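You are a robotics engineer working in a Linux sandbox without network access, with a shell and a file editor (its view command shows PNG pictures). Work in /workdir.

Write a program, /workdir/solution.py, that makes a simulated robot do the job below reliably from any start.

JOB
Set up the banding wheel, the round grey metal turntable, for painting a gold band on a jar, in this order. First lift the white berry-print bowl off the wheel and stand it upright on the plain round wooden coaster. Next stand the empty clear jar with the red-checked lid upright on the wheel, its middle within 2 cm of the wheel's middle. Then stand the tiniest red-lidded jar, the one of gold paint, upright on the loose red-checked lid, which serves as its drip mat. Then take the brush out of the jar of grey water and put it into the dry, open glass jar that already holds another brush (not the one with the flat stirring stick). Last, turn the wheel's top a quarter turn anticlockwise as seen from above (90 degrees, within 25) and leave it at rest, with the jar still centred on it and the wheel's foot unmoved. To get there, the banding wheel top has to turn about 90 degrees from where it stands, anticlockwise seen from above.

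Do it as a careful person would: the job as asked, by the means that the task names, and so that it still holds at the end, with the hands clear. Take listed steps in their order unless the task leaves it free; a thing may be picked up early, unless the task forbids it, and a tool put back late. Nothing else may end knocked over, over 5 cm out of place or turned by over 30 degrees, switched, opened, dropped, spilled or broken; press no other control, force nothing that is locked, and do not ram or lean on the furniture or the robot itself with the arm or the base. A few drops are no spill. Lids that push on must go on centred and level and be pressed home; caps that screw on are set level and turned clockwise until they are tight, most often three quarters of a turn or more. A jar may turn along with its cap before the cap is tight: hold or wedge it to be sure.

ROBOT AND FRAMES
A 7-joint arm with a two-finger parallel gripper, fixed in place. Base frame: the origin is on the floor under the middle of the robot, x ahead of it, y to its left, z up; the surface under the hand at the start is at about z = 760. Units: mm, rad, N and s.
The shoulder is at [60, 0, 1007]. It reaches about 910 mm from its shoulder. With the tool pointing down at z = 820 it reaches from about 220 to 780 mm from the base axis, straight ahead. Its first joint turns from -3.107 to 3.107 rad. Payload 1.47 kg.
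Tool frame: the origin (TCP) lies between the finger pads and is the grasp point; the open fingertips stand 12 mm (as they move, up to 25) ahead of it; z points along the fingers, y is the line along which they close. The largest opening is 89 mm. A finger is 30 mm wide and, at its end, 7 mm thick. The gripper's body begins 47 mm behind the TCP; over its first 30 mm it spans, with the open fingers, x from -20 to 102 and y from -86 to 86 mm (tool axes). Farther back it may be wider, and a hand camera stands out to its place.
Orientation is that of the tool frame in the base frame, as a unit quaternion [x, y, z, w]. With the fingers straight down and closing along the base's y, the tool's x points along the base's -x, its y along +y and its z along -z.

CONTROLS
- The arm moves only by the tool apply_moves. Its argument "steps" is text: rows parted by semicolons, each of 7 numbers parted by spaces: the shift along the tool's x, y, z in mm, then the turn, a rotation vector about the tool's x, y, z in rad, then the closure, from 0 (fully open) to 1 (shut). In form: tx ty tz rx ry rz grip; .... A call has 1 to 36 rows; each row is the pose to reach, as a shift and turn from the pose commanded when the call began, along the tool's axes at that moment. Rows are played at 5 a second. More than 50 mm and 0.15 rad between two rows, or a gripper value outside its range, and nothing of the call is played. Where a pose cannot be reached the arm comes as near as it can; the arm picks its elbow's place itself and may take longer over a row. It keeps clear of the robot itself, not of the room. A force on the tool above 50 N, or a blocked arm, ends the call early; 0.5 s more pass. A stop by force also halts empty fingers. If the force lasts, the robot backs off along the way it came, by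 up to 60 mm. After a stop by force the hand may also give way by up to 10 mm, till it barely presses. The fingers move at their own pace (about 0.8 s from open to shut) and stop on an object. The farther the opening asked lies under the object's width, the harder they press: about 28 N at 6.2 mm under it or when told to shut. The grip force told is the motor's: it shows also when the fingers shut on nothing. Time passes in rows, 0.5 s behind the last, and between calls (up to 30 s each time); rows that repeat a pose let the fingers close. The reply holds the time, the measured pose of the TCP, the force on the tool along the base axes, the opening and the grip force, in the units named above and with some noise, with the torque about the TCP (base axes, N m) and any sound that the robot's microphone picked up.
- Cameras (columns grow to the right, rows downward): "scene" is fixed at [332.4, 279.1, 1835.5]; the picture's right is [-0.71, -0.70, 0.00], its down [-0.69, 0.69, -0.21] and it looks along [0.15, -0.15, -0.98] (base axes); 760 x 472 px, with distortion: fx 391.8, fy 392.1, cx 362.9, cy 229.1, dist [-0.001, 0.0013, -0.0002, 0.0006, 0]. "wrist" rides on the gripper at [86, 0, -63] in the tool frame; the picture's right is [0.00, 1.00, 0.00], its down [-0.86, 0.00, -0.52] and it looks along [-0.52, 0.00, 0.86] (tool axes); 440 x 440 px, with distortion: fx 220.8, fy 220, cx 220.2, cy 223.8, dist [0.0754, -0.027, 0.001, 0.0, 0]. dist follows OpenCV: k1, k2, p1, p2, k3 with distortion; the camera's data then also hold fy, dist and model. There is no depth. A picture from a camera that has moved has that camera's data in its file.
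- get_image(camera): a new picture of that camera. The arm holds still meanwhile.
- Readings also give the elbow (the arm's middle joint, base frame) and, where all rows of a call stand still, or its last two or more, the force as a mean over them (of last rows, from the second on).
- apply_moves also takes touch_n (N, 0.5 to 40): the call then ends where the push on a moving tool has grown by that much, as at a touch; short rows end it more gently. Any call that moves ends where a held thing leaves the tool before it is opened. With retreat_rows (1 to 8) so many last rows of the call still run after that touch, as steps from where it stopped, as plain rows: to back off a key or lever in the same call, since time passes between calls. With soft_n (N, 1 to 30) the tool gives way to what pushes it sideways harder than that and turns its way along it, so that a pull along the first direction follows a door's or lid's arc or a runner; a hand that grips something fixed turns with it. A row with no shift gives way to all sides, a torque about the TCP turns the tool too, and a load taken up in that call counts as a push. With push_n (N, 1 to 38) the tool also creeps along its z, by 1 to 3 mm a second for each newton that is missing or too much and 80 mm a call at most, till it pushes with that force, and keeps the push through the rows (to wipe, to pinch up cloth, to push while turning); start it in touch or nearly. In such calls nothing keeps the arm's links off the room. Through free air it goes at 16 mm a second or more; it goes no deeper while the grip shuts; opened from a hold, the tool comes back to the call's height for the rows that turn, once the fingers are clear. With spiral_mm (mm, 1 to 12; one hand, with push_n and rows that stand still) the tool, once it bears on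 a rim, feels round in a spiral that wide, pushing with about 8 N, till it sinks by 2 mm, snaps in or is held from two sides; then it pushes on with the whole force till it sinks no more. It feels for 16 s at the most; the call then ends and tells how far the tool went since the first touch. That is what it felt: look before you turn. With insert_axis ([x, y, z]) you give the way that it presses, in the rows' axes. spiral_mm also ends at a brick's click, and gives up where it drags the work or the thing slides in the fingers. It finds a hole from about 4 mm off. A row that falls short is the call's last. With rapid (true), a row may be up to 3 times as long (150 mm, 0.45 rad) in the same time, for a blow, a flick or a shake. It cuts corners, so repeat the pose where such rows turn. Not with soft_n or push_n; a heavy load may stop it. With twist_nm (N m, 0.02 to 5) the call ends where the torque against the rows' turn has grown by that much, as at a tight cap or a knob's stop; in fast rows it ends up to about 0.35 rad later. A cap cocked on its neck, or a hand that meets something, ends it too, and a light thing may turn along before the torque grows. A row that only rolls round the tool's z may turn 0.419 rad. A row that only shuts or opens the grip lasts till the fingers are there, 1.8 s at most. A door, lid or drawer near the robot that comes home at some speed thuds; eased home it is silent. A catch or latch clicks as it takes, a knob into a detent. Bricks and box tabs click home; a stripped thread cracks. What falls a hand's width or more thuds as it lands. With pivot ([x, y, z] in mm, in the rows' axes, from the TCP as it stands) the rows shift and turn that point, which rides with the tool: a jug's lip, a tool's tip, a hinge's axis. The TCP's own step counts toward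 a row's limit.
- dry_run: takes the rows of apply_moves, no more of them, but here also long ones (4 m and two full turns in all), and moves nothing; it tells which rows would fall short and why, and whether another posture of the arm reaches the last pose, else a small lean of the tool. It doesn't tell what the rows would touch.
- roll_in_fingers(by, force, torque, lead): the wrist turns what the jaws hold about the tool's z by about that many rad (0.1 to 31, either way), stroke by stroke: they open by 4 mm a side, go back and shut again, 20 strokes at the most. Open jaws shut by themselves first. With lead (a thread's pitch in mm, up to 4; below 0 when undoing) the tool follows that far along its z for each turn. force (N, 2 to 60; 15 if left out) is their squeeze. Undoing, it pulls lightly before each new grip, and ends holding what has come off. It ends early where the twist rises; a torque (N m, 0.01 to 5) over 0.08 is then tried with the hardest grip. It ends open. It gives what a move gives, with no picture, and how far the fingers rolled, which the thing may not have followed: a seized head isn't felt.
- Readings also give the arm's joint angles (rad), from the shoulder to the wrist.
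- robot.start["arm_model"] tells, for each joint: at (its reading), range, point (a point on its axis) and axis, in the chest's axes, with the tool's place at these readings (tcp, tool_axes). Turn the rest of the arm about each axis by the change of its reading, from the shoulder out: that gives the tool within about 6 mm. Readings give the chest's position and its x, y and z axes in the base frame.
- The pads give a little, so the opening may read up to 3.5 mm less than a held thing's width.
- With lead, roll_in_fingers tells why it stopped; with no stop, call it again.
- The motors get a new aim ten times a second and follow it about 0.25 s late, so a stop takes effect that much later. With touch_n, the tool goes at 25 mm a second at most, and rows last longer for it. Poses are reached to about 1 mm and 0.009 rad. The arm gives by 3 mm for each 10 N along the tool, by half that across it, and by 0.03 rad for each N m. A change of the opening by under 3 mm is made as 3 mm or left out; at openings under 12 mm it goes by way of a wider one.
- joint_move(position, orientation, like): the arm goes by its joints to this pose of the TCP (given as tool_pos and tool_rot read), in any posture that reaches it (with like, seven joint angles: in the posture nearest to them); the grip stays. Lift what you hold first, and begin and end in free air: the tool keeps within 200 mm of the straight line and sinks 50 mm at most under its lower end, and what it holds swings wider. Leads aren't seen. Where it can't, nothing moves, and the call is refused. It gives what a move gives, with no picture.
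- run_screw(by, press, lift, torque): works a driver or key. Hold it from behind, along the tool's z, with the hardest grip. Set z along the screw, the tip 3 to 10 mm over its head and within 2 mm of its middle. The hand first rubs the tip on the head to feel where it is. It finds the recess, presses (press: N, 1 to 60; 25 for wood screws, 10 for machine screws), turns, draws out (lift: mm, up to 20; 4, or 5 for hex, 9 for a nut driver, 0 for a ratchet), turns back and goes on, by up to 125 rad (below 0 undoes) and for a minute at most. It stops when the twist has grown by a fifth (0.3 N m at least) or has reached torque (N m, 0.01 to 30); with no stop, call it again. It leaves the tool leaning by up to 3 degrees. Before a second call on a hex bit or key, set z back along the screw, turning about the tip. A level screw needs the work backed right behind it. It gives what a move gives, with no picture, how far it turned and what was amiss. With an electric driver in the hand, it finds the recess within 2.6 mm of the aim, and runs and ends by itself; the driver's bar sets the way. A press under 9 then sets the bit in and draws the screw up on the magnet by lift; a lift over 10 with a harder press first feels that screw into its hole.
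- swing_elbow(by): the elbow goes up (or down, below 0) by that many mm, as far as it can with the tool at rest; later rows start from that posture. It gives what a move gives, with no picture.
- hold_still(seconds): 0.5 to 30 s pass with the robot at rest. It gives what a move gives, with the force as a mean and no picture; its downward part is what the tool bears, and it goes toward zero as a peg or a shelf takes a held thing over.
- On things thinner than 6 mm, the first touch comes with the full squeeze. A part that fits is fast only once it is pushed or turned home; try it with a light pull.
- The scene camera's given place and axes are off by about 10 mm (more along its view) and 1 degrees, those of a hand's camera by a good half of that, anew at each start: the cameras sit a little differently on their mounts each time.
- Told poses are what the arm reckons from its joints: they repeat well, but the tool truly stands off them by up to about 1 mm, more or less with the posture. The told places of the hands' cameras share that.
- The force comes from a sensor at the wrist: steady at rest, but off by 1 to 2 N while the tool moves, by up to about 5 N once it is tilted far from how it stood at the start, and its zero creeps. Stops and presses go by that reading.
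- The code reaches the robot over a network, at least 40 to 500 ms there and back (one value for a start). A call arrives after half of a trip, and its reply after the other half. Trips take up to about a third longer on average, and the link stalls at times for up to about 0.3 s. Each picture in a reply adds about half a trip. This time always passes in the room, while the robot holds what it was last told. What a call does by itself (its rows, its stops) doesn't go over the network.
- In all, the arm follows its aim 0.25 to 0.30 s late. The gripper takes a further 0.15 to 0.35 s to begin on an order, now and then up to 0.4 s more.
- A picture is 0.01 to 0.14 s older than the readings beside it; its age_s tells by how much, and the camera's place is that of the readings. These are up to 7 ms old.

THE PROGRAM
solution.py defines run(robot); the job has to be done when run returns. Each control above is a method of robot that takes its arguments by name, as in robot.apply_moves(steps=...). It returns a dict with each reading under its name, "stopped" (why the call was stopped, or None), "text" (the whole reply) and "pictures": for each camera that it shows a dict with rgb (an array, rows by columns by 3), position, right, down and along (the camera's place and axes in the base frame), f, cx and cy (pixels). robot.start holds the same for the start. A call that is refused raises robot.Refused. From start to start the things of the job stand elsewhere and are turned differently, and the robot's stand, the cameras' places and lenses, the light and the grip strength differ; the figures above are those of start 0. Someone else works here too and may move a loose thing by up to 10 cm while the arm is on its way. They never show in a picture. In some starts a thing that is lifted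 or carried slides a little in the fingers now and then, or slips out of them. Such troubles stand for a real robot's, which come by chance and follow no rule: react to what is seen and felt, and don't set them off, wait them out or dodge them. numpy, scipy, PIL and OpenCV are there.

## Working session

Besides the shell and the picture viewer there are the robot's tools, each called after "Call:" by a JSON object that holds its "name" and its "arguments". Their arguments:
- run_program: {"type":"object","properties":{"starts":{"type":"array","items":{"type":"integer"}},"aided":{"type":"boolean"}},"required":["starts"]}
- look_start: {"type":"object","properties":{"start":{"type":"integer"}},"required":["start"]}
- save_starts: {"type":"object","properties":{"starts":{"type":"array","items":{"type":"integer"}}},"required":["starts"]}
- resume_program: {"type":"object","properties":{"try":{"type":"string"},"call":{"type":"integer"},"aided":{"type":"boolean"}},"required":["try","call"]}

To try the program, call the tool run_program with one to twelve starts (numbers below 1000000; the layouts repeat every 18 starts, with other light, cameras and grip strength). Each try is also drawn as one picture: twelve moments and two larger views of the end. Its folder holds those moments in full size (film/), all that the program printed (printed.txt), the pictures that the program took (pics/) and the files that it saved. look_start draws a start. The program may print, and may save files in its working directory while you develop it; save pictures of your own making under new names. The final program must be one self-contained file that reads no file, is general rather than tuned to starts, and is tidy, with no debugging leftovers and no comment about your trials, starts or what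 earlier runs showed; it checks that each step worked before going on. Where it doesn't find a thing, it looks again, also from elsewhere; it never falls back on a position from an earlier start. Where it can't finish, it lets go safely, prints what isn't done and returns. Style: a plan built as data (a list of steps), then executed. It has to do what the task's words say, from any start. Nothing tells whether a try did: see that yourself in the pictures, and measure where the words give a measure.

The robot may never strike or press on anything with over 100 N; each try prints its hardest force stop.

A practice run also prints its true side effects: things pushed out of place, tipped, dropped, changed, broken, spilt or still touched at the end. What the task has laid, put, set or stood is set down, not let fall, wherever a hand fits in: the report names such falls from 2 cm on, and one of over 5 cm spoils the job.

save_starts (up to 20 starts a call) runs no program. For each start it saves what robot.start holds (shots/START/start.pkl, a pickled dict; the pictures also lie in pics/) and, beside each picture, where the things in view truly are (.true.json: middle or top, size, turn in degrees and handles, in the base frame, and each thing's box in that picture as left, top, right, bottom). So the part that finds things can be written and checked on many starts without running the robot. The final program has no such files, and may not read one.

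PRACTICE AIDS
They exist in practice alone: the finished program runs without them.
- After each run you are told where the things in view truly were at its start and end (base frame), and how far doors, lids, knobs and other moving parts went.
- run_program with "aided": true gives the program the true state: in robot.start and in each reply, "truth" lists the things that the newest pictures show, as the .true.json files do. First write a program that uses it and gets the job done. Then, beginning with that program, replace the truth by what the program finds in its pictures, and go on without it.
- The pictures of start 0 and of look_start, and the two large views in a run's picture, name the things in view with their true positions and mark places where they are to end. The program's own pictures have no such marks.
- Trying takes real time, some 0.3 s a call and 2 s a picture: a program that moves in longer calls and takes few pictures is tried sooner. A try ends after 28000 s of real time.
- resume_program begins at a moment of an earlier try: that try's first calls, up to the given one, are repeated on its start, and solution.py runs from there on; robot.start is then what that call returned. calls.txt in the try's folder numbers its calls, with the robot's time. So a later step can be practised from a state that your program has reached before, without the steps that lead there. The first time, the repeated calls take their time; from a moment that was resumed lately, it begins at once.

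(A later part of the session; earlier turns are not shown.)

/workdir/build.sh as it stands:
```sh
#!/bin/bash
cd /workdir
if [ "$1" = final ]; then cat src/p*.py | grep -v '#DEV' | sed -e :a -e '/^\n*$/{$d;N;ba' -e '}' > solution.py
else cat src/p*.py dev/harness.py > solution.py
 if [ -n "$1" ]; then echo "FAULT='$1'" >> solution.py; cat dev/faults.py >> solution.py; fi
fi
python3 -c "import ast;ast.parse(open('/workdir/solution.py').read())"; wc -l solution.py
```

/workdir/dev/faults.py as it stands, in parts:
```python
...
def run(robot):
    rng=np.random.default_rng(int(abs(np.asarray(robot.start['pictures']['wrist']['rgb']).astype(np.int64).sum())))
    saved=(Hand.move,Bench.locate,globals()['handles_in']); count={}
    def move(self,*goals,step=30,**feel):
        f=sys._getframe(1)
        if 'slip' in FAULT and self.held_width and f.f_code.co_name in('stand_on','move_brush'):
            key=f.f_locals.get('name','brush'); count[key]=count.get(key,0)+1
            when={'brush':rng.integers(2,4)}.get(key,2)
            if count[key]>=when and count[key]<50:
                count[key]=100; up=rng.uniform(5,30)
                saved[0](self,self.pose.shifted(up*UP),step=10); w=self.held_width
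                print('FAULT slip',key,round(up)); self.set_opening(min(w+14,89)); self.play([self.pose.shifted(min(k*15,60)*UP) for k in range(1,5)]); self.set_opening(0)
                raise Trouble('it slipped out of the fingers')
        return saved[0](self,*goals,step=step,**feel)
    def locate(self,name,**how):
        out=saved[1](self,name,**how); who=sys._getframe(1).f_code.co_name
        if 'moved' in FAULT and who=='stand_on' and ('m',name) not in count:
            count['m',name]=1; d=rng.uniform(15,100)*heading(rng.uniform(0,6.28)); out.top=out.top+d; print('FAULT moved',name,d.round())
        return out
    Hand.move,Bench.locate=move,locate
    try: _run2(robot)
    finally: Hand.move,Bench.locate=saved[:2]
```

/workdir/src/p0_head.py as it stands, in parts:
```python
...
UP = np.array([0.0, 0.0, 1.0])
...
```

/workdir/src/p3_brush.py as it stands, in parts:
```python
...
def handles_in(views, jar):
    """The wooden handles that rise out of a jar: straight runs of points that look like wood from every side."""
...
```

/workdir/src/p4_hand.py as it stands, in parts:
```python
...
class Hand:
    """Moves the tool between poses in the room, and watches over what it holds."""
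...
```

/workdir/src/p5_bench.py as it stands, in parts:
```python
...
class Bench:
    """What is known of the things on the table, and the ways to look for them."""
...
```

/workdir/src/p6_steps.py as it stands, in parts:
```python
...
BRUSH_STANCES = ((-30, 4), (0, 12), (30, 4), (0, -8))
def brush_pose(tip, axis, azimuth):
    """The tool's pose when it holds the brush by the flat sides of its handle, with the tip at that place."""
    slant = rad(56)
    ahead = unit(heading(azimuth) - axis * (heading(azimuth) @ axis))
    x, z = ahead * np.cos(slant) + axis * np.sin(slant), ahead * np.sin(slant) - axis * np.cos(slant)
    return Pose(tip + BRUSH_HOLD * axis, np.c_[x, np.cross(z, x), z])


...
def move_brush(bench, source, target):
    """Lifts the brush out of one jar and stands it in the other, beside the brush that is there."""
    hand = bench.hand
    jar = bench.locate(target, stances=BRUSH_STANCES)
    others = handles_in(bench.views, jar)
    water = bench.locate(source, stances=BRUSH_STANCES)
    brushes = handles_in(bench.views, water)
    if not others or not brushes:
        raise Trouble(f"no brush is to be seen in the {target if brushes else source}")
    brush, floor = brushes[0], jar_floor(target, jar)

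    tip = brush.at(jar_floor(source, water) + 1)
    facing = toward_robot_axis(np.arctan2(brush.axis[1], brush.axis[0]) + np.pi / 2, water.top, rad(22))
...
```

View /tmp/end.png

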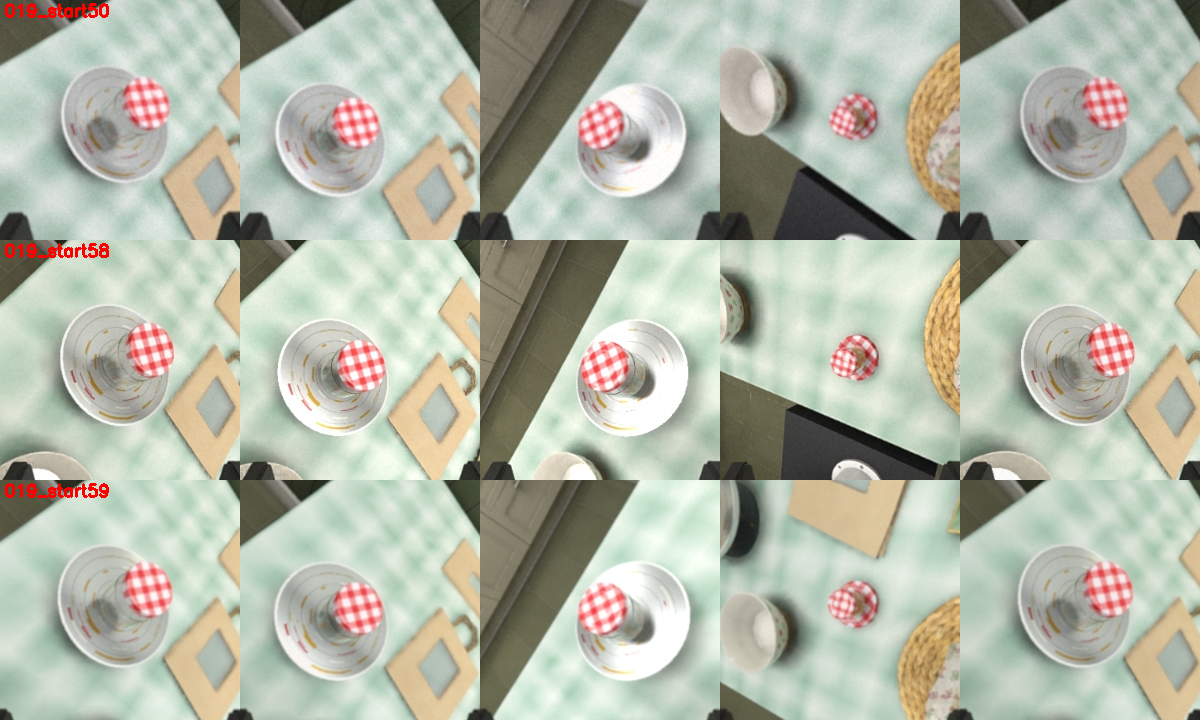

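Call:
{"name": "run_program", "arguments": {"starts": [1000,2011,3022,4033,5044,16055,27066,38077,149088,250099,561110,972121]}}

```text
start 1000: the program ran to its end; ended at 300 s after 185 calls; force stops 0; side effects: none; picture: runs/020_start1000/film.png
truly, at the start (base frame, mm): finished berry bowl middle [580.0, 470.0, 860.0], turned -90.0 degrees; plain coaster middle [247.0, 505.0, 767.0], turned 18.0 degrees; empty jar middle [756.0, -99.0, 806.0], turned -90.0 degrees; banding wheel top [580.0, 470.0, 830.0], turned -90.0 degrees; small paint jar middle [666.0, -157.0, 791.0], turned -90.0 degrees; spare lid middle [295.0, 246.0, 765.0], turned 19.0 degrees; 25 mm flat brush middle [855.0, 79.0, 869.0], turned -53.0 degrees; brush jar middle [908.0, -55.0, 805.0], turned -73.0 degrees; banding wheel top middle [580.0, 470.0, 823.0], turned to 0.0 degrees (shut 0.0, open 360.0); berry print dish middle [397.0, -151.0, 781.0], turned -90.0 degrees; cotton wad middle [589.0, -26.0, 774.0]; cotton wad middle [606.0, -47.0, 786.0]; woven mat middle [420.0, -160.0, 764.0], turned -94.0 degrees; glue jar lid middle [702.0, -23.0, 851.0], turned -90.0 degrees; crumpled plastic film middle [548.0, -123.0, 777.0], its own corners [[492.0, -8.0, 768.0], [514.0, -229.0, 770.0], [611.0, -242.0, 770.0], [564.0, -52.0, 768.0]], 97% lying open; twist of napkin middle [516.0, -151.0, 770.0], turned -90.0 degrees
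truly, at the end (base frame, mm): finished berry bowl middle [246.0, 506.0, 804.0], turned -62.0 degrees; plain coaster middle [247.0, 505.0, 767.0], turned 18.0 degrees; empty jar middle [577.0, 472.0, 866.0], turned 53.0 degrees; small paint jar middle [295.0, 247.0, 793.0], turned -30.0 degrees; spare lid middle [295.0, 246.0, 765.0], turned 18.0 degrees; 25 mm flat brush middle [890.0, -71.0, 876.0], turned -136.0 degrees; brush jar middle [908.0, -55.0, 805.0], turned -73.0 degrees; banding wheel top middle [580.0, 470.0, 823.0], turned to 92.2 degrees (shut 0.0, open 360.0); empty jar lid middle [577.0, 472.0, 900.0], turned 53.0 degrees; banding wheel middle [580.0, 470.0, 785.0], turned -90.0 degrees; flat paper bag middle [715.0, 222.0, 766.0], turned -90.0 degrees; flat paper bag middle [718.0, 216.0, 762.0], turned -90.0 degrees; small paint jar lid middle [295.0, 247.0, 812.0], turned -30.0 degrees; glue jar lid middle [702.0, -23.0, 851.0], turned -90.0 degrees; cotton wad middle [589.0, -26.0, 774.0]; rinse water jar middle [845.0, 93.0, 823.0], turned -65.0 degrees
truly, parts that move: banding wheel top turns from 0 (shut) to 360 (open) degrees: 0 at the start, -0.8 to 92.9 on the way, 92.2 at the end
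done: stand the bowl on the coaster
done: note how the bare wheel stands
done: stand the empty jar on the middle of the wheel
done: stand the paint jar on the loose lid
done: move the brush into the dry brush jar
done: turn the wheel a quarter turn anticlockwise

start 2011: the program ran to its end; ended at 321 s after 185 calls; force stops 0; side effects: none; picture: runs/020_start2011/film.png
truly, at the start (base frame, mm): finished berry bowl middle [580.0, 470.0, 860.0], turned -90.0 degrees; plain coaster middle [318.0, 340.0, 767.0], turned -116.0 degrees; empty jar middle [756.0, -99.0, 806.0], turned -90.0 degrees; banding wheel top [580.0, 470.0, 830.0], turned -90.0 degrees; small paint jar middle [666.0, -157.0, 791.0], turned -90.0 degrees; spare lid middle [362.0, 189.0, 765.0], turned -173.0 degrees; 25 mm flat brush middle [855.0, 79.0, 869.0], turned -53.0 degrees; brush jar middle [908.0, -55.0, 805.0], turned -73.0 degrees; banding wheel top middle [580.0, 470.0, 823.0], turned to 0.0 degrees (shut 0.0, open 360.0)
truly, at the end (base frame, mm): finished berry bowl middle [318.0, 341.0, 804.0], turned -79.0 degrees; plain coaster middle [318.0, 340.0, 767.0], turned -116.0 degrees; empty jar middle [578.0, 473.0, 866.0], turned 49.0 degrees; small paint jar middle [362.0, 189.0, 793.0], turned -44.0 degrees; spare lid middle [362.0, 189.0, 765.0], turned -173.0 degrees; 25 mm flat brush middle [890.0, -71.0, 876.0], turned -136.0 degrees; brush jar middle [908.0, -55.0, 805.0], turned -73.0 degrees; banding wheel top middle [580.0, 470.0, 823.0], turned to 93.6 degrees (shut 0.0, open 360.0); empty jar lid middle [578.0, 473.0, 900.0], turned 49.0 degrees; small paint jar lid middle [362.0, 189.0, 812.0], turned -43.0 degrees; flat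 paper bag middle [715.0, 222.0, 766.0], turned -90.0 degrees; flat paper bag middle [718.0, 216.0, 762.0], turned -90.0 degrees; glue jar lid middle [702.0, -23.0, 851.0], turned -90.0 degrees; cotton wad middle [589.0, -26.0, 774.0]; rinse water jar middle [845.0, 93.0, 823.0], turned -65.0 degrees; glue jar middle [702.0, -23.0, 811.0], turned -90.0 degrees
truly, parts that move: banding wheel top turns from 0 (shut) to 360 (open) degrees: 0 at the start, 0 to 94.3 on the way, 93.6 at the end
done: stand the bowl on the coaster
done: note how the bare wheel stands
done: stand the empty jar on the middle of the wheel
done: stand the paint jar on the loose lid
done: move the brush into the dry brush jar
done: turn the wheel a quarter turn anticlockwise

start 3022: the program ran to its end; ended at 301 s after 186 calls; force stops 0; side effects: none; picture: runs/020_start3022/film.png
truly, at the start (base frame, mm): finished berry bowl middle [580.0, 420.0, 860.0], turned -90.0 degrees; plain coaster middle [290.0, 482.0, 767.0], turned -6.0 degrees; empty jar middle [756.0, -149.0, 806.0], turned -90.0 degrees; banding wheel top [580.0, 420.0, 830.0], turned -90.0 degrees; small paint jar middle [666.0, -207.0, 791.0], turned -90.0 degrees; spare lid middle [326.0, 157.0, 765.0], turned -94.0 degrees; 25 mm flat brush middle [855.0, 29.0, 869.0], turned -53.0 degrees; brush jar middle [908.0, -105.0, 805.0], turned -73.0 degrees; banding wheel top middle [580.0, 420.0, 823.0], turned to 0.0 degrees (shut 0.0, open 360.0)
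truly, at the end (base frame, mm): finished berry bowl middle [292.0, 482.0, 804.0], turned -65.0 degrees; plain coaster middle [290.0, 482.0, 767.0], turned -6.0 degrees; empty jar middle [579.0, 423.0, 866.0], turned 51.0 degrees; small paint jar middle [326.0, 156.0, 793.0], turned -41.0 degrees; spare lid middle [326.0, 157.0, 765.0], turned -94.0 degrees; 25 mm flat brush middle [891.0, -123.0, 876.0], turned -133.0 degrees; brush jar middle [908.0, -105.0, 805.0], turned -73.0 degrees; banding wheel top middle [580.0, 420.0, 823.0], turned to 89.1 degrees (shut 0.0, open 360.0); empty jar lid middle [579.0, 423.0, 900.0], turned 51.0 degrees; flat paper bag middle [715.0, 172.0, 766.0], turned -90.0 degrees; flat paper bag middle [718.0, 166.0, 762.0], turned -90.0 degrees; small paint jar lid middle [326.0, 156.0, 812.0], turned -41.0 degrees; glue jar lid middle [702.0, -73.0, 851.0], turned -90.0 degrees; cotton wad middle [589.0, -76.0, 774.0]; rinse water jar middle [845.0, 43.0, 823.0], turned -65.0 degrees; glue jar middle [702.0, -73.0, 811.0], turned -90.0 degrees
truly, parts that move: banding wheel top turns from 0 (shut) to 360 (open) degrees: 0 at the start, -1.7 to 89.7 on the way, 89.1 at the end
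done: stand the bowl on the coaster
done: note how the bare wheel stands
done: stand the empty jar on the middle of the wheel
done: stand the paint jar on the loose lid
done: move the brush into the dry brush jar
done: turn the wheel a quarter turn anticlockwise

start 4033: the program ran to its end; ended at 347 s after 186 calls; force stops 0; side effects: none; picture: runs/020_start4033/film.png
truly, at the start (base frame, mm): finished berry bowl middle [580.0, 420.0, 860.0], turned -90.0 degrees; plain coaster middle [281.0, 469.0, 767.0], turned 6.0 degrees; empty jar middle [756.0, -149.0, 806.0], turned -90.0 degrees; banding wheel top [580.0, 420.0, 830.0], turned -90.0 degrees; small paint jar middle [666.0, -207.0, 791.0], turned -90.0 degrees; spare lid middle [466.0, 96.0, 765.0], turned 94.0 degrees; 25 mm flat brush middle [855.0, 29.0, 869.0], turned -53.0 degrees; brush jar middle [908.0, -105.0, 805.0], turned -73.0 degrees; banding wheel top middle [580.0, 420.0, 823.0], turned to 0.0 degrees (shut 0.0, open 360.0)
truly, at the end (base frame, mm): finished berry bowl middle [281.0, 469.0, 804.0], turned -64.0 degrees; plain coaster middle [281.0, 469.0, 767.0], turned 6.0 degrees; empty jar middle [580.0, 421.0, 866.0], turned 45.0 degrees; small paint jar middle [466.0, 95.0, 793.0], turned -58.0 degrees; spare lid middle [466.0, 96.0, 765.0], turned 94.0 degrees; 25 mm flat brush middle [891.0, -122.0, 876.0], turned -134.0 degrees; brush jar middle [908.0, -105.0, 805.0], turned -73.0 degrees; banding wheel top middle [580.0, 420.0, 823.0], turned to 92.1 degrees (shut 0.0, open 360.0); empty jar lid middle [580.0, 421.0, 900.0], turned 45.0 degrees; small paint jar lid middle [466.0, 95.0, 812.0], turned -58.0 degrees; flat paper bag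 middle [715.0, 172.0, 766.0], turned -90.0 degrees; flat paper bag middle [718.0, 166.0, 762.0], turned -90.0 degrees; glue jar lid middle [702.0, -73.0, 851.0], turned -90.0 degrees; cotton wad middle [589.0, -76.0, 774.0]; rinse water jar middle [845.0, 43.0, 823.0], turned -65.0 degrees; glue jar middle [702.0, -73.0, 811.0], turned -90.0 degrees
truly, parts that move: banding wheel top turns from 0 (shut) to 360 (open) degrees: 0 at the start, -1.2 to 92.7 on the way, 92.1 at the end
done: stand the bowl on the coaster
done: note how the bare wheel stands
done: stand the empty jar on the middle of the wheel
done: stand the paint jar on the loose lid
done: move the brush into the dry brush jar
done: turn the wheel a quarter turn anticlockwise

start 5044: the program ran to its end; ended at 325 s after 189 calls; force stops 0; side effects: none; picture: runs/020_start5044/film.png
truly, at the start (base frame, mm): finished berry bowl middle [580.0, 370.0, 860.0], turned -90.0 degrees; plain coaster middle [361.0, 351.0, 767.0], turned 63.0 degrees; empty jar middle [756.0, -199.0, 806.0], turned -90.0 degrees; banding wheel top [580.0, 370.0, 830.0], turned -90.0 degrees; small paint jar middle [666.0, -257.0, 791.0], turned -90.0 degrees; spare lid middle [336.0, 54.0, 765.0], turned -19.0 degrees; 25 mm flat brush middle [855.0, -21.0, 869.0], turned -53.0 degrees; brush jar middle [908.0, -155.0, 805.0], turned -73.0 degrees; banding wheel top middle [580.0, 370.0, 823.0], turned to 0.0 degrees (shut 0.0, open 360.0); berry print dish middle [397.0, -251.0, 781.0], turned -90.0 degrees; woven mat middle [420.0, -261.0, 764.0], turned -94.0 degrees; crumpled plastic film middle [548.0, -223.0, 777.0], its own corners [[492.0, -108.0, 768.0], [514.0, -329.0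, 770.0], [611.0, -342.0, 770.0], [564.0, -152.0, 768.0]], 97% lying open; twist of napkin middle [516.0, -251.0, 770.0], turned -90.0 degrees; cotton wad middle [589.0, -126.0, 774.0]; cotton wad middle [606.0, -148.0, 786.0]; glue jar lid middle [702.0, -123.0, 851.0], turned -90.0 degrees
truly, at the end (base frame, mm): finished berry bowl middle [360.0, 352.0, 804.0], turned -76.0 degrees; plain coaster middle [361.0, 351.0, 767.0], turned 63.0 degrees; empty jar middle [579.0, 372.0, 866.0], turned 54.0 degrees; spare lid middle [336.0, 54.0, 765.0], turned -19.0 degrees; 25 mm flat brush middle [890.0, -173.0, 875.0], turned -137.0 degrees; brush jar middle [909.0, -156.0, 805.0], turned -73.0 degrees; banding wheel top middle [580.0, 370.0, 823.0], turned to 92.1 degrees (shut 0.0, open 360.0); empty jar lid middle [579.0, 372.0, 900.0], turned 54.0 degrees; flat paper bag middle [715.0, 122.0, 766.0], turned -90.0 degrees; flat paper bag middle [718.0, 116.0, 762.0], turned -90.0 degrees; small paint jar lid middle [335.0, 54.0, 812.0], turned -56.0 degrees; glue jar lid middle [702.0, -123.0, 851.0], turned -90.0 degrees; cotton wad middle [589.0, -126.0, 774.0]; rinse water jar middle [845.0, -7.0, 823.0], turned -65.0 degrees; glue jar middle [702.0, -123.0, 811.0], turned -90.0 degrees; cotton wad middle [606.0, -148.0, 786.0]
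truly, parts that move: banding wheel top turns from 0 (shut) to 360 (open) degrees: 0 at the start, -0.8 to 92.8 on the way, 92.1 at the end
done: stand the bowl on the coaster
done: note how the bare wheel stands
done: stand the empty jar on the middle of the wheel
done: stand the paint jar on the loose lid
done: move the brush into the dry brush jar
done: turn the wheel a quarter turn anticlockwise

start 16055: the program ran to its end; ended at 318 s after 193 calls; force stops 0; side effects: none; picture: runs/020_start16055/film.png
truly, at the start (base frame, mm): finished berry bowl middle [580.0, 370.0, 860.0], turned -90.0 degrees; plain coaster middle [430.0, 206.0, 767.0], turned 86.0 degrees; empty jar middle [756.0, -199.0, 806.0], turned -90.0 degrees; banding wheel top [580.0, 370.0, 830.0], turned -90.0 degrees; small paint jar middle [666.0, -257.0, 791.0], turned -90.0 degrees; spare lid middle [424.0, 79.0, 765.0], turned 79.0 degrees; 25 mm flat brush middle [855.0, -21.0, 869.0], turned -53.0 degrees; brush jar middle [908.0, -155.0, 805.0], turned -73.0 degrees; banding wheel top middle [580.0, 370.0, 823.0], turned to 0.0 degrees (shut 0.0, open 360.0); banding wheel middle [580.0, 370.0, 785.0], turned -90.0 degrees
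truly, at the end (base frame, mm): finished berry bowl middle [432.0, 205.0, 804.0], turned -97.0 degrees; empty jar middle [580.0, 371.0, 866.0], turned 55.0 degrees; small paint jar middle [424.0, 76.0, 793.0], turned -25.0 degrees; spare lid middle [424.0, 79.0, 765.0], turned 79.0 degrees; 25 mm flat brush middle [890.0, -173.0, 876.0], turned -133.0 degrees; brush jar middle [908.0, -157.0, 805.0], turned -69.0 degrees; banding wheel top middle [580.0, 370.0, 823.0], turned to 92.6 degrees (shut 0.0, open 360.0); empty jar lid middle [580.0, 371.0, 900.0], turned 55.0 degrees; small paint jar lid middle [424.0, 76.0, 812.0], turned -25.0 degrees; flat paper bag middle [715.0, 122.0, 766.0], turned -90.0 degrees; flat paper bag middle [718.0, 116.0, 762.0], turned -90.0 degrees; glue jar lid middle [702.0, -123.0, 851.0], turned -90.0 degrees; cotton wad middle [589.0, -126.0, 774.0]; rinse water jar middle [845.0, -7.0, 823.0], turned -65.0 degrees; glue jar middle [702.0, -123.0, 811.0], turned -90.0 degrees; cotton wad middle [606.0, -148.0, 786.0]
truly, parts that move: banding wheel top turns from 0 (shut) to 360 (open) degrees: 0 at the start, -1.6 to 93.5 on the way, 92.6 at the end
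done: stand the bowl on the coaster
done: note how the bare wheel stands
done: stand the empty jar on the middle of the wheel
done: stand the paint jar on the loose lid
done: move the brush into the dry brush jar
done: turn the wheel a quarter turn anticlockwise

start 27066: the program ran to its end; ended at 358 s after 212 calls; force stops 0; side effects: none; picture: runs/020_start27066/film.png
truly, at the start (base frame, mm): finished berry bowl middle [580.0, 420.0, 860.0], turned -90.0 degrees; plain coaster middle [355.0, 559.0, 767.0], turned 100.0 degrees; empty jar middle [756.0, -149.0, 806.0], turned -90.0 degrees; banding wheel top [580.0, 420.0, 830.0], turned -90.0 degrees; small paint jar middle [666.0, -207.0, 791.0], turned -90.0 degrees; spare lid middle [442.0, 184.0, 765.0], turned 146.0 degrees; 25 mm flat brush middle [855.0, 29.0, 869.0], turned -53.0 degrees; brush jar middle [908.0, -105.0, 805.0], turned -73.0 degrees; banding wheel top middle [580.0, 420.0, 823.0], turned to 0.0 degrees (shut 0.0, open 360.0); banding wheel middle [580.0, 420.0, 785.0], turned -90.0 degrees
truly, at the end (base frame, mm): finished berry bowl middle [355.0, 558.0, 804.0], turned -68.0 degrees; plain coaster middle [355.0, 559.0, 767.0], turned 100.0 degrees; empty jar middle [583.0, 422.0, 866.0], turned 48.0 degrees; small paint jar middle [443.0, 182.0, 793.0], turned 14.0 degrees; spare lid middle [442.0, 184.0, 765.0], turned 146.0 degrees; 25 mm flat brush middle [890.0, -119.0, 876.0], turned -134.0 degrees; brush jar middle [908.0, -105.0, 805.0], turned -73.0 degrees; banding wheel top middle [580.0, 420.0, 823.0], turned to 88.6 degrees (shut 0.0, open 360.0); empty jar lid middle [583.0, 422.0, 900.0], turned 48.0 degrees; small paint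 jar lid middle [443.0, 182.0, 812.0], turned 14.0 degrees; flat paper bag middle [715.0, 172.0, 766.0], turned -90.0 degrees; flat paper bag middle [718.0, 166.0, 762.0], turned -90.0 degrees; glue jar lid middle [702.0, -73.0, 851.0], turned -90.0 degrees; rinse water jar middle [845.0, 43.0, 823.0], turned -65.0 degrees; cotton wad middle [589.0, -76.0, 774.0]
truly, parts that move: banding wheel top turns from 0 (shut) to 360 (open) degrees: 0 at the start, -0.3 to 89.2 on the way, 88.6 at the end
done: stand the bowl on the coaster
done: note how the bare wheel stands
stand the empty jar on the middle of the wheel: it slipped out of the fingers
done: stand the empty jar on the middle of the wheel
done: stand the paint jar on the loose lid
done: move the brush into the dry brush jar
done: turn the wheel a quarter turn anticlockwise

start 38077: the program ran to its end; ended at 325 s after 189 calls; force stops 0; side effects: none; picture: runs/020_start38077/film.png
truly, at the start (base frame, mm): finished berry bowl middle [580.0, 370.0, 860.0], turned -90.0 degrees; plain coaster middle [297.0, 61.0, 767.0], turned -76.0 degrees; empty jar middle [756.0, -199.0, 806.0], turned -90.0 degrees; banding wheel top [580.0, 370.0, 830.0], turned -90.0 degrees; small paint jar middle [666.0, -257.0, 791.0], turned -90.0 degrees; spare lid middle [380.0, 197.0, 765.0], turned -172.0 degrees; 25 mm flat brush middle [855.0, -21.0, 869.0], turned -53.0 degrees; brush jar middle [908.0, -155.0, 805.0], turned -73.0 degrees; banding wheel top middle [580.0, 370.0, 823.0], turned to 0.0 degrees (shut 0.0, open 360.0); berry print dish middle [397.0, -251.0, 781.0], turned -90.0 degrees; cotton wad middle [589.0, -126.0, 774.0]; cotton wad middle [606.0, -148.0,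 786.0]; woven mat middle [420.0, -261.0, 764.0], turned -94.0 degrees; crumpled plastic film middle [548.0, -223.0, 777.0], its own corners [[492.0, -108.0, 768.0], [514.0, -329.0, 770.0], [611.0, -342.0, 770.0], [564.0, -152.0, 768.0]], 97% lying open; twist of napkin middle [516.0, -251.0, 770.0], turned -90.0 degrees; glue jar lid middle [702.0, -123.0, 851.0], turned -90.0 degrees
truly, at the end (base frame, mm): finished berry bowl middle [297.0, 62.0, 804.0], turned -168.0 degrees; empty jar middle [582.0, 371.0, 866.0], turned 55.0 degrees; small paint jar middle [381.0, 197.0, 793.0], turned -66.0 degrees; spare lid middle [380.0, 197.0, 765.0], turned -172.0 degrees; 25 mm flat brush middle [890.0, -169.0, 876.0], turned -137.0 degrees; brush jar middle [908.0, -155.0, 805.0], turned -73.0 degrees; banding wheel top middle [580.0, 370.0, 823.0], turned to 91.8 degrees (shut 0.0, open 360.0); empty jar lid middle [582.0, 371.0, 900.0], turned 55.0 degrees; small paint jar lid middle [381.0, 197.0, 812.0], turned -66.0 degrees; flat paper bag middle [715.0, 122.0, 766.0], turned -90.0 degrees; flat paper bag middle [718.0, 116.0, 762.0], turned -90.0 degrees; glue jar lid middle [702.0, -123.0, 851.0], turned -90.0 degrees; cotton wad middle [589.0, -126.0, 774.0]; rinse water jar middle [845.0, -7.0, 823.0], turned -65.0 degrees; glue jar middle [702.0, -123.0, 811.0], turned -90.0 degrees; cotton wad middle [606.0, -148.0, 786.0]
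truly, parts that move: banding wheel top turns from 0 (shut) to 360 (open) degrees: 0 at the start, -1.8 to 92.7 on the way, 91.8 at the end
done: stand the bowl on the coaster
done: note how the bare wheel stands
done: stand the empty jar on the middle of the wheel
done: stand the paint jar on the loose lid
done: move the brush into the dry brush jar
done: turn the wheel a quarter turn anticlockwise

start 149088: the program ran to its end; ended at 319 s after 188 calls; force stops 0; side effects: none; picture: runs/020_start149088/film.png
truly, at the start (base frame, mm): finished berry bowl middle [580.0, 420.0, 860.0], turned -90.0 degrees; plain coaster middle [355.0, 559.0, 767.0], turned 100.0 degrees; empty jar middle [756.0, -149.0, 806.0], turned -90.0 degrees; banding wheel top [580.0, 420.0, 830.0], turned -90.0 degrees; small paint jar middle [666.0, -207.0, 791.0], turned -90.0 degrees; spare lid middle [442.0, 184.0, 765.0], turned 146.0 degrees; 25 mm flat brush middle [855.0, 29.0, 869.0], turned -53.0 degrees; brush jar middle [908.0, -105.0, 805.0], turned -73.0 degrees; banding wheel top middle [580.0, 420.0, 823.0], turned to 0.0 degrees (shut 0.0, open 360.0); banding wheel middle [580.0, 420.0, 785.0], turned -90.0 degrees
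truly, at the end (base frame, mm): finished berry bowl middle [355.0, 558.0, 804.0], turned -66.0 degrees; plain coaster middle [355.0, 559.0, 767.0], turned 100.0 degrees; empty jar middle [579.0, 422.0, 866.0], turned 55.0 degrees; small paint jar middle [442.0, 184.0, 793.0], turned 15.0 degrees; spare lid middle [442.0, 184.0, 765.0], turned 146.0 degrees; 25 mm flat brush middle [892.0, -123.0, 876.0], turned -134.0 degrees; brush jar middle [908.0, -105.0, 805.0], turned -73.0 degrees; banding wheel top middle [580.0, 420.0, 823.0], turned to 92.8 degrees (shut 0.0, open 360.0); empty jar lid middle [579.0, 422.0, 900.0], turned 55.0 degrees; small paint jar lid middle [442.0, 184.0, 812.0], turned 15.0 degrees; flat paper bag middle [715.0, 172.0, 766.0], turned -90.0 degrees; flat paper bag middle [718.0, 166.0, 762.0], turned -90.0 degrees; glue jar lid middle [702.0, -73.0, 851.0], turned -90.0 degrees; cotton wad middle [589.0, -76.0, 774.0]; rinse water jar middle [845.0, 43.0, 823.0], turned -65.0 degrees; glue jar middle [702.0, -73.0, 811.0], turned -90.0 degrees
truly, parts that move: banding wheel top turns from 0 (shut) to 360 (open) degrees: 0 at the start, -1.7 to 93.6 on the way, 92.8 at the end
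done: stand the bowl on the coaster
done: note how the bare wheel stands
done: stand the empty jar on the middle of the wheel
done: stand the paint jar on the loose lid
done: move the brush into the dry brush jar
done: turn the wheel a quarter turn anticlockwise

start 250099: the program ran to its end; ended at 326 s after 189 calls; force stops 0; side effects: none; picture: runs/020_start250099/film.png
truly, at the start (base frame, mm): finished berry bowl middle [580.0, 370.0, 860.0], turned -90.0 degrees; plain coaster middle [297.0, 61.0, 767.0], turned -76.0 degrees; empty jar middle [756.0, -199.0, 806.0], turned -90.0 degrees; banding wheel top [580.0, 370.0, 830.0], turned -90.0 degrees; small paint jar middle [666.0, -257.0, 791.0], turned -90.0 degrees; spare lid middle [380.0, 197.0, 765.0], turned -172.0 degrees; 25 mm flat brush middle [855.0, -21.0, 869.0], turned -53.0 degrees; brush jar middle [908.0, -155.0, 805.0], turned -73.0 degrees; banding wheel top middle [580.0, 370.0, 823.0], turned to 0.0 degrees (shut 0.0, open 360.0); cotton wad middle [589.0, -126.0, 774.0]; berry print dish middle [397.0, -251.0, 781.0], turned -90.0 degrees; cotton wad middle [606.0, -148.0, 786.0]; glue jar lid middle [702.0, -123.0, 851.0], turned -90.0 degrees; woven mat middle [420.0, -261.0, 764.0], turned -94.0 degrees; crumpled plastic film middle [548.0, -223.0, 777.0], its own corners [[492.0, -108.0, 768.0], [514.0, -329.0, 770.0], [611.0, -342.0, 770.0], [564.0, -152.0, 768.0]], 97% lying open; twist of napkin middle [516.0, -251.0, 770.0], turned -90.0 degrees
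truly, at the end (base frame, mm): finished berry bowl middle [297.0, 62.0, 804.0], turned -171.0 degrees; empty jar middle [578.0, 372.0, 866.0], turned 55.0 degrees; small paint jar middle [381.0, 198.0, 793.0], turned -65.0 degrees; spare lid middle [380.0, 197.0, 765.0], turned -172.0 degrees; 25 mm flat brush middle [890.0, -172.0, 876.0], turned -137.0 degrees; brush jar middle [908.0, -155.0, 805.0], turned -73.0 degrees; banding wheel top middle [580.0, 370.0, 823.0], turned to 95.1 degrees (shut 0.0, open 360.0); empty jar lid middle [578.0, 372.0, 900.0], turned 55.0 degrees; small paint jar lid middle [381.0, 198.0, 812.0], turned -65.0 degrees; flat paper bag middle [715.0, 122.0, 766.0], turned -90.0 degrees; flat paper bag middle [718.0, 116.0, 762.0], turned -90.0 degrees; glue jar lid middle [702.0, -123.0, 851.0], turned -90.0 degrees; cotton wad middle [589.0, -126.0, 774.0]; rinse water jar middle [845.0, -7.0, 823.0], turned -65.0 degrees; glue jar middle [702.0, -123.0, 811.0], turned -90.0 degrees; cotton wad middle [606.0, -148.0, 786.0]
truly, parts that move: banding wheel top turns from 0 (shut) to 360 (open) degrees: 0 at the start, 0 to 95.2 on the way, 95.1 at the end
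done: stand the bowl on the coaster
done: note how the bare wheel stands
done: stand the empty jar on the middle of the wheel
done: stand the paint jar on the loose lid
done: move the brush into the dry brush jar
done: turn the wheel a quarter turn anticlockwise

start 561110: the program ran to its end; ended at 333 s after 185 calls; force stops 0; side effects: none; picture: runs/020_start561110/film.png
truly, at the start (base frame, mm): finished berry bowl middle [580.0, 470.0, 860.0], turned -90.0 degrees; plain coaster middle [300.0, 311.0, 767.0], turned 85.0 degrees; empty jar middle [756.0, -99.0, 806.0], turned -90.0 degrees; banding wheel top [580.0, 470.0, 830.0], turned -90.0 degrees; small paint jar middle [666.0, -157.0, 791.0], turned -90.0 degrees; spare lid middle [341.0, 132.0, 765.0], turned -103.0 degrees; 25 mm flat brush middle [855.0, 79.0, 869.0], turned -53.0 degrees; brush jar middle [908.0, -55.0, 805.0], turned -73.0 degrees; banding wheel top middle [580.0, 470.0, 823.0], turned to 0.0 degrees (shut 0.0, open 360.0)
truly, at the end (base frame, mm): finished berry bowl middle [300.0, 310.0, 804.0], turned -81.0 degrees; plain coaster middle [300.0, 311.0, 767.0], turned 85.0 degrees; empty jar middle [581.0, 472.0, 866.0], turned 53.0 degrees; small paint jar middle [342.0, 131.0, 793.0], turned -50.0 degrees; spare lid middle [341.0, 132.0, 765.0], turned -103.0 degrees; 25 mm flat brush middle [890.0, -71.0, 876.0], turned -136.0 degrees; brush jar middle [908.0, -55.0, 805.0], turned -73.0 degrees; banding wheel top middle [580.0, 470.0, 823.0], turned to 92.3 degrees (shut 0.0, open 360.0); empty jar lid middle [581.0, 472.0, 900.0], turned 53.0 degrees; banding wheel middle [580.0, 470.0, 785.0], turned -90.0 degrees; flat paper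 bag middle [715.0, 222.0, 766.0], turned -90.0 degrees; flat paper bag middle [718.0, 216.0, 762.0], turned -90.0 degrees; small paint jar lid middle [342.0, 131.0, 812.0], turned -50.0 degrees; glue jar lid middle [702.0, -23.0, 851.0], turned -90.0 degrees; cotton wad middle [589.0, -26.0, 774.0]; rinse water jar middle [845.0, 93.0, 823.0], turned -65.0 degrees
truly, parts that move: banding wheel top turns from 0 (shut) to 360 (open) degrees: 0 at the start, -1.5 to 92.5 on the way, 92.3 at the end
done: stand the bowl on the coaster
done: note how the bare wheel stands
done: stand the empty jar on the middle of the wheel
done: stand the paint jar on the loose lid
done: move the brush into the dry brush jar
done: turn the wheel a quarter turn anticlockwise

start 972121: the program ran to its end; ended at 331 s after 185 calls; force stops 0; side effects: none; picture: runs/020_start972121/film.png
truly, at the start (base frame, mm): finished berry bowl middle [580.0, 470.0, 860.0], turned -90.0 degrees; plain coaster middle [318.0, 340.0, 767.0], turned -116.0 degrees; empty jar middle [756.0, -99.0, 806.0], turned -90.0 degrees; banding wheel top [580.0, 470.0, 830.0], turned -90.0 degrees; small paint jar middle [666.0, -157.0, 791.0], turned -90.0 degrees; spare lid middle [362.0, 189.0, 765.0], turned -173.0 degrees; 25 mm flat brush middle [855.0, 79.0, 869.0], turned -53.0 degrees; brush jar middle [908.0, -55.0, 805.0], turned -73.0 degrees; banding wheel top middle [580.0, 470.0, 823.0], turned to 0.0 degrees (shut 0.0, open 360.0)
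truly, at the end (base frame, mm): finished berry bowl middle [318.0, 339.0, 804.0], turned -80.0 degrees; plain coaster middle [318.0, 340.0, 767.0], turned -116.0 degrees; empty jar middle [579.0, 471.0, 866.0], turned 54.0 degrees; small paint jar middle [362.0, 188.0, 793.0], turned -44.0 degrees; spare lid middle [362.0, 189.0, 765.0], turned -173.0 degrees; 25 mm flat brush middle [892.0, -73.0, 876.0], turned -136.0 degrees; brush jar middle [908.0, -55.0, 805.0], turned -73.0 degrees; banding wheel top middle [580.0, 470.0, 823.0], turned to 92.1 degrees (shut 0.0, open 360.0); empty jar lid middle [579.0, 471.0, 900.0], turned 54.0 degrees; small paint jar lid middle [362.0, 188.0, 812.0], turned -44.0 degrees; banding wheel middle [580.0, 470.0, 785.0], turned -90.0 degrees; flat paper bag middle [715.0, 222.0, 766.0], turned -90.0 degrees; flat paper bag middle [718.0, 216.0, 762.0], turned -90.0 degrees; glue jar lid middle [702.0, -23.0, 851.0], turned -90.0 degrees; cotton wad middle [589.0, -26.0, 774.0]; rinse water jar middle [845.0, 93.0, 823.0], turned -65.0 degrees
truly, parts that move: banding wheel top turns from 0 (shut) to 360 (open) degrees: 0 at the start, -1.5 to 92.8 on the way, 92.1 at the end
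done: stand the bowl on the coaster
done: note how the bare wheel stands
done: stand the empty jar on the middle of the wheel
done: stand the paint jar on the loose lid
done: move the brush into the dry brush jar
done: turn the wheel a quarter turn anticlockwise
```

View /workdir/runs/020_start27066/film.png

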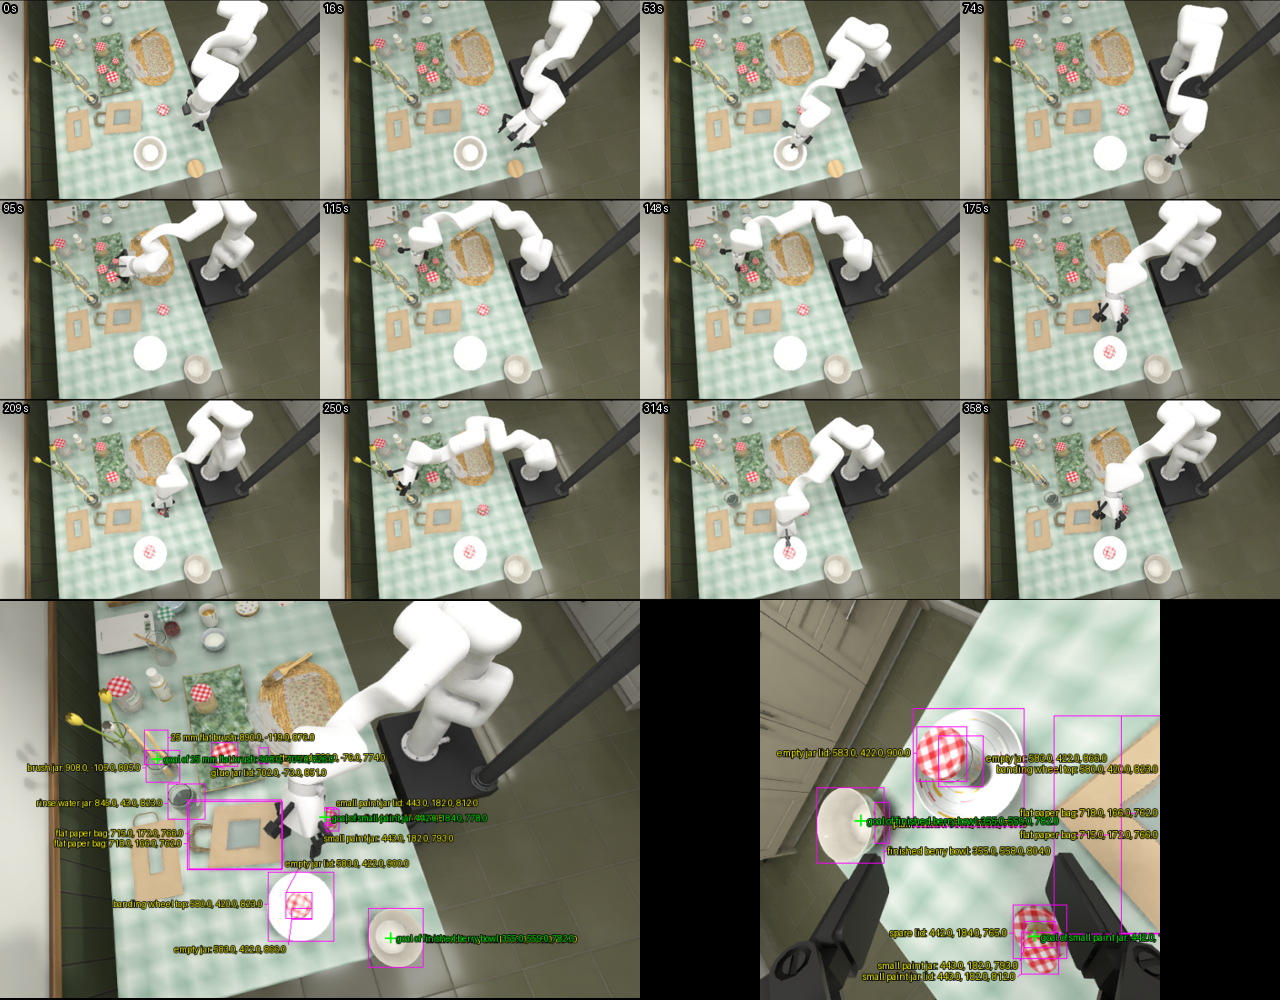

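```bash
cd /workdir && for r in 020_start16055 020_start5044 020_start1000; do echo $r; awk '$1>=118 && $1<=150 {printf "%s:%s:%s ", $1,$2,substr($4,1,5)}' runs/$r/calls.txt; echo; done; awk '$1>=50 && $1<=100 {printf "%s:%s:%s ", $1,$2,substr($4,1,5)}' runs/020_start27066/calls.txt
```

```text
020_start16055
118:191.7:dry_r 119:191.8:dry_r 120:191.9:dry_r 121:194.1:apply 122:194.2:get_i 123:197.9:apply 124:199.7:apply 125:201.8:apply 126:203.1:apply 127:204.9:apply 128:207.1:apply 129:209.0:apply 130:209.1:get_i 131:210.9:apply 132:213.3:apply 133:215.7:apply 134:217.3:apply 135:218.3:apply 136:220.8:apply 137:222.4:apply 138:223.4:apply 139:228.8:apply 140:231.2:apply 141:233.1:apply 142:234.9:apply 143:237.0:apply 144:238.2:apply 145:240.2:apply 146:241.6:joint 147:241.7:get_i 148:243.9:joint 149:244.0:get_i 150:246.2:joint 
020_start5044
118:197.3:dry_r 119:197.4:dry_r 120:199.7:apply 121:199.8:get_i 122:203.9:apply 123:206.0:apply 124:208.1:apply 125:209.4:apply 126:211.3:apply 127:213.6:apply 128:215.4:apply 129:215.6:get_i 130:217.6:apply 131:219.2:apply 132:224.6:apply 133:227.6:apply 134:228.5:apply 135:234.2:apply 136:237.0:apply 137:238.9:apply 138:241.0:apply 139:243.3:apply 140:244.3:apply 141:246.6:apply 142:249.2:joint 143:249.3:get_i 144:251.7:joint 145:251.8:get_i 146:254.0:joint 147:254.1:get_i 148:256.2:joint 149:256.4:get_i 150:259.5:joint 
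020_start1000
118:188.8:dry_r 119:191.2:apply 120:191.2:get_i 121:194.9:apply 122:196.9:apply 123:198.7:apply 124:199.8:apply 125:201.8:apply 126:204.0:apply 127:205.8:apply 128:205.8:get_i 129:207.7:apply 130:209.3:apply 131:214.7:apply 132:217.1:apply 133:218.9:apply 134:220.9:apply 135:223.1:apply 136:224.1:apply 137:226.3:apply 138:227.8:joint 139:227.9:get_i 140:230.0:joint 141:230.1:get_i 142:232.2:joint 143:232.2:get_i 144:234.2:joint 145:234.3:get_i 146:236.8:joint 147:236.9:get_i 148:240.1:joint 149:240.2:get_i 150:243.1:joint 
50:91.8:joint 51:91.9:get_i 52:95.2:joint 53:95.3:get_i 54:98.7:joint 55:98.8:get_i 56:101.3:joint 57:101.4:dry_r 58:104.1:apply 59:104.2:get_i 60:108.6:apply 61:110.7:apply 62:112.6:apply 63:114.7:apply 64:116.3:apply 65:118.8:apply 66:120.8:joint 67:121.0:get_i 68:123.9:joint 69:124.0:get_i 70:127.0:joint 71:127.2:get_i 72:130.2:joint 73:130.4:get_i 74:133.6:joint 75:133.7:get_i 76:136.6:joint 77:136.7:get_i 78:139.6:joint 79:139.8:get_i 80:142.6:joint 81:142.7:get_i 82:144.8:joint 83:145.0:dry_r 84:147.7:apply 85:147.8:get_i 86:152.0:apply 87:154.0:apply 88:155.3:apply 89:157.4:apply 90:162.3:apply 91:162.4:get_i 92:165.7:apply 93:167.6:apply 94:169.3:apply 95:170.6:apply 96:172.5:joint 97:172.6:get_i 98:175.4:joint 99:175.5:get_i 100:178.1:joint 
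```

```bash
cd /workdir && python3 - <<'E'
def sub(f,a,b):
    s=open(f).read(); assert s.count(a)==1,(f,a,s.count(a)); open(f,'w').write(s.replace(a,b))
sub('dev/faults.py',"    Hand.move,Bench.locate=move,locate\n","""    _st=Bench.still_there; _lb=globals()['lower_brush']
    def still(self,name):
        if 'gone' in FAULT and self.hand.held_width:
            count['g',name]=count.get(('g',name),0)+1
            if count['g',name]<=(1 if name=='brush jar' else 4): print('FAULT gone',name); return False
        return _st(self,name)
    def lb(hand,jar,floor,azimuth,out,shift):
        count['lb']=count.get('lb',0)+1
        if 'gone' in FAULT and count['lb']<=6:
            print('FAULT blocked'); hand.move(brush_pose(jar.top+shift+(jar.radius-14.5)*out+15*UP,UP,azimuth),step=10); return False
        return _lb(hand,jar,floor,azimuth,out,shift)
    Bench.still_there=still; globals()['lower_brush']=lb
    Hand.move,Bench.locate=move,locate
""")
sub('dev/faults.py',"finally: Hand.move,Bench.locate=saved[:2]","finally: Hand.move,Bench.locate=saved[:2]; Bench.still_there=_st; globals()['lower_brush']=_lb")
sub('src/p6_steps.py','''    jar = bench.locate(target, stances=BRUSH_STANCES)
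    return len(handles_in(bench.views, jar)) >= 2 and not''','''    if source not in bench.seen:
        return False
    jar = bench.locate(target, stances=BRUSH_STANCES)
    return len(handles_in(bench.views, jar)) >= 2 and not''')
E
./build.sh gone
```

```text
1189 solution.py
```

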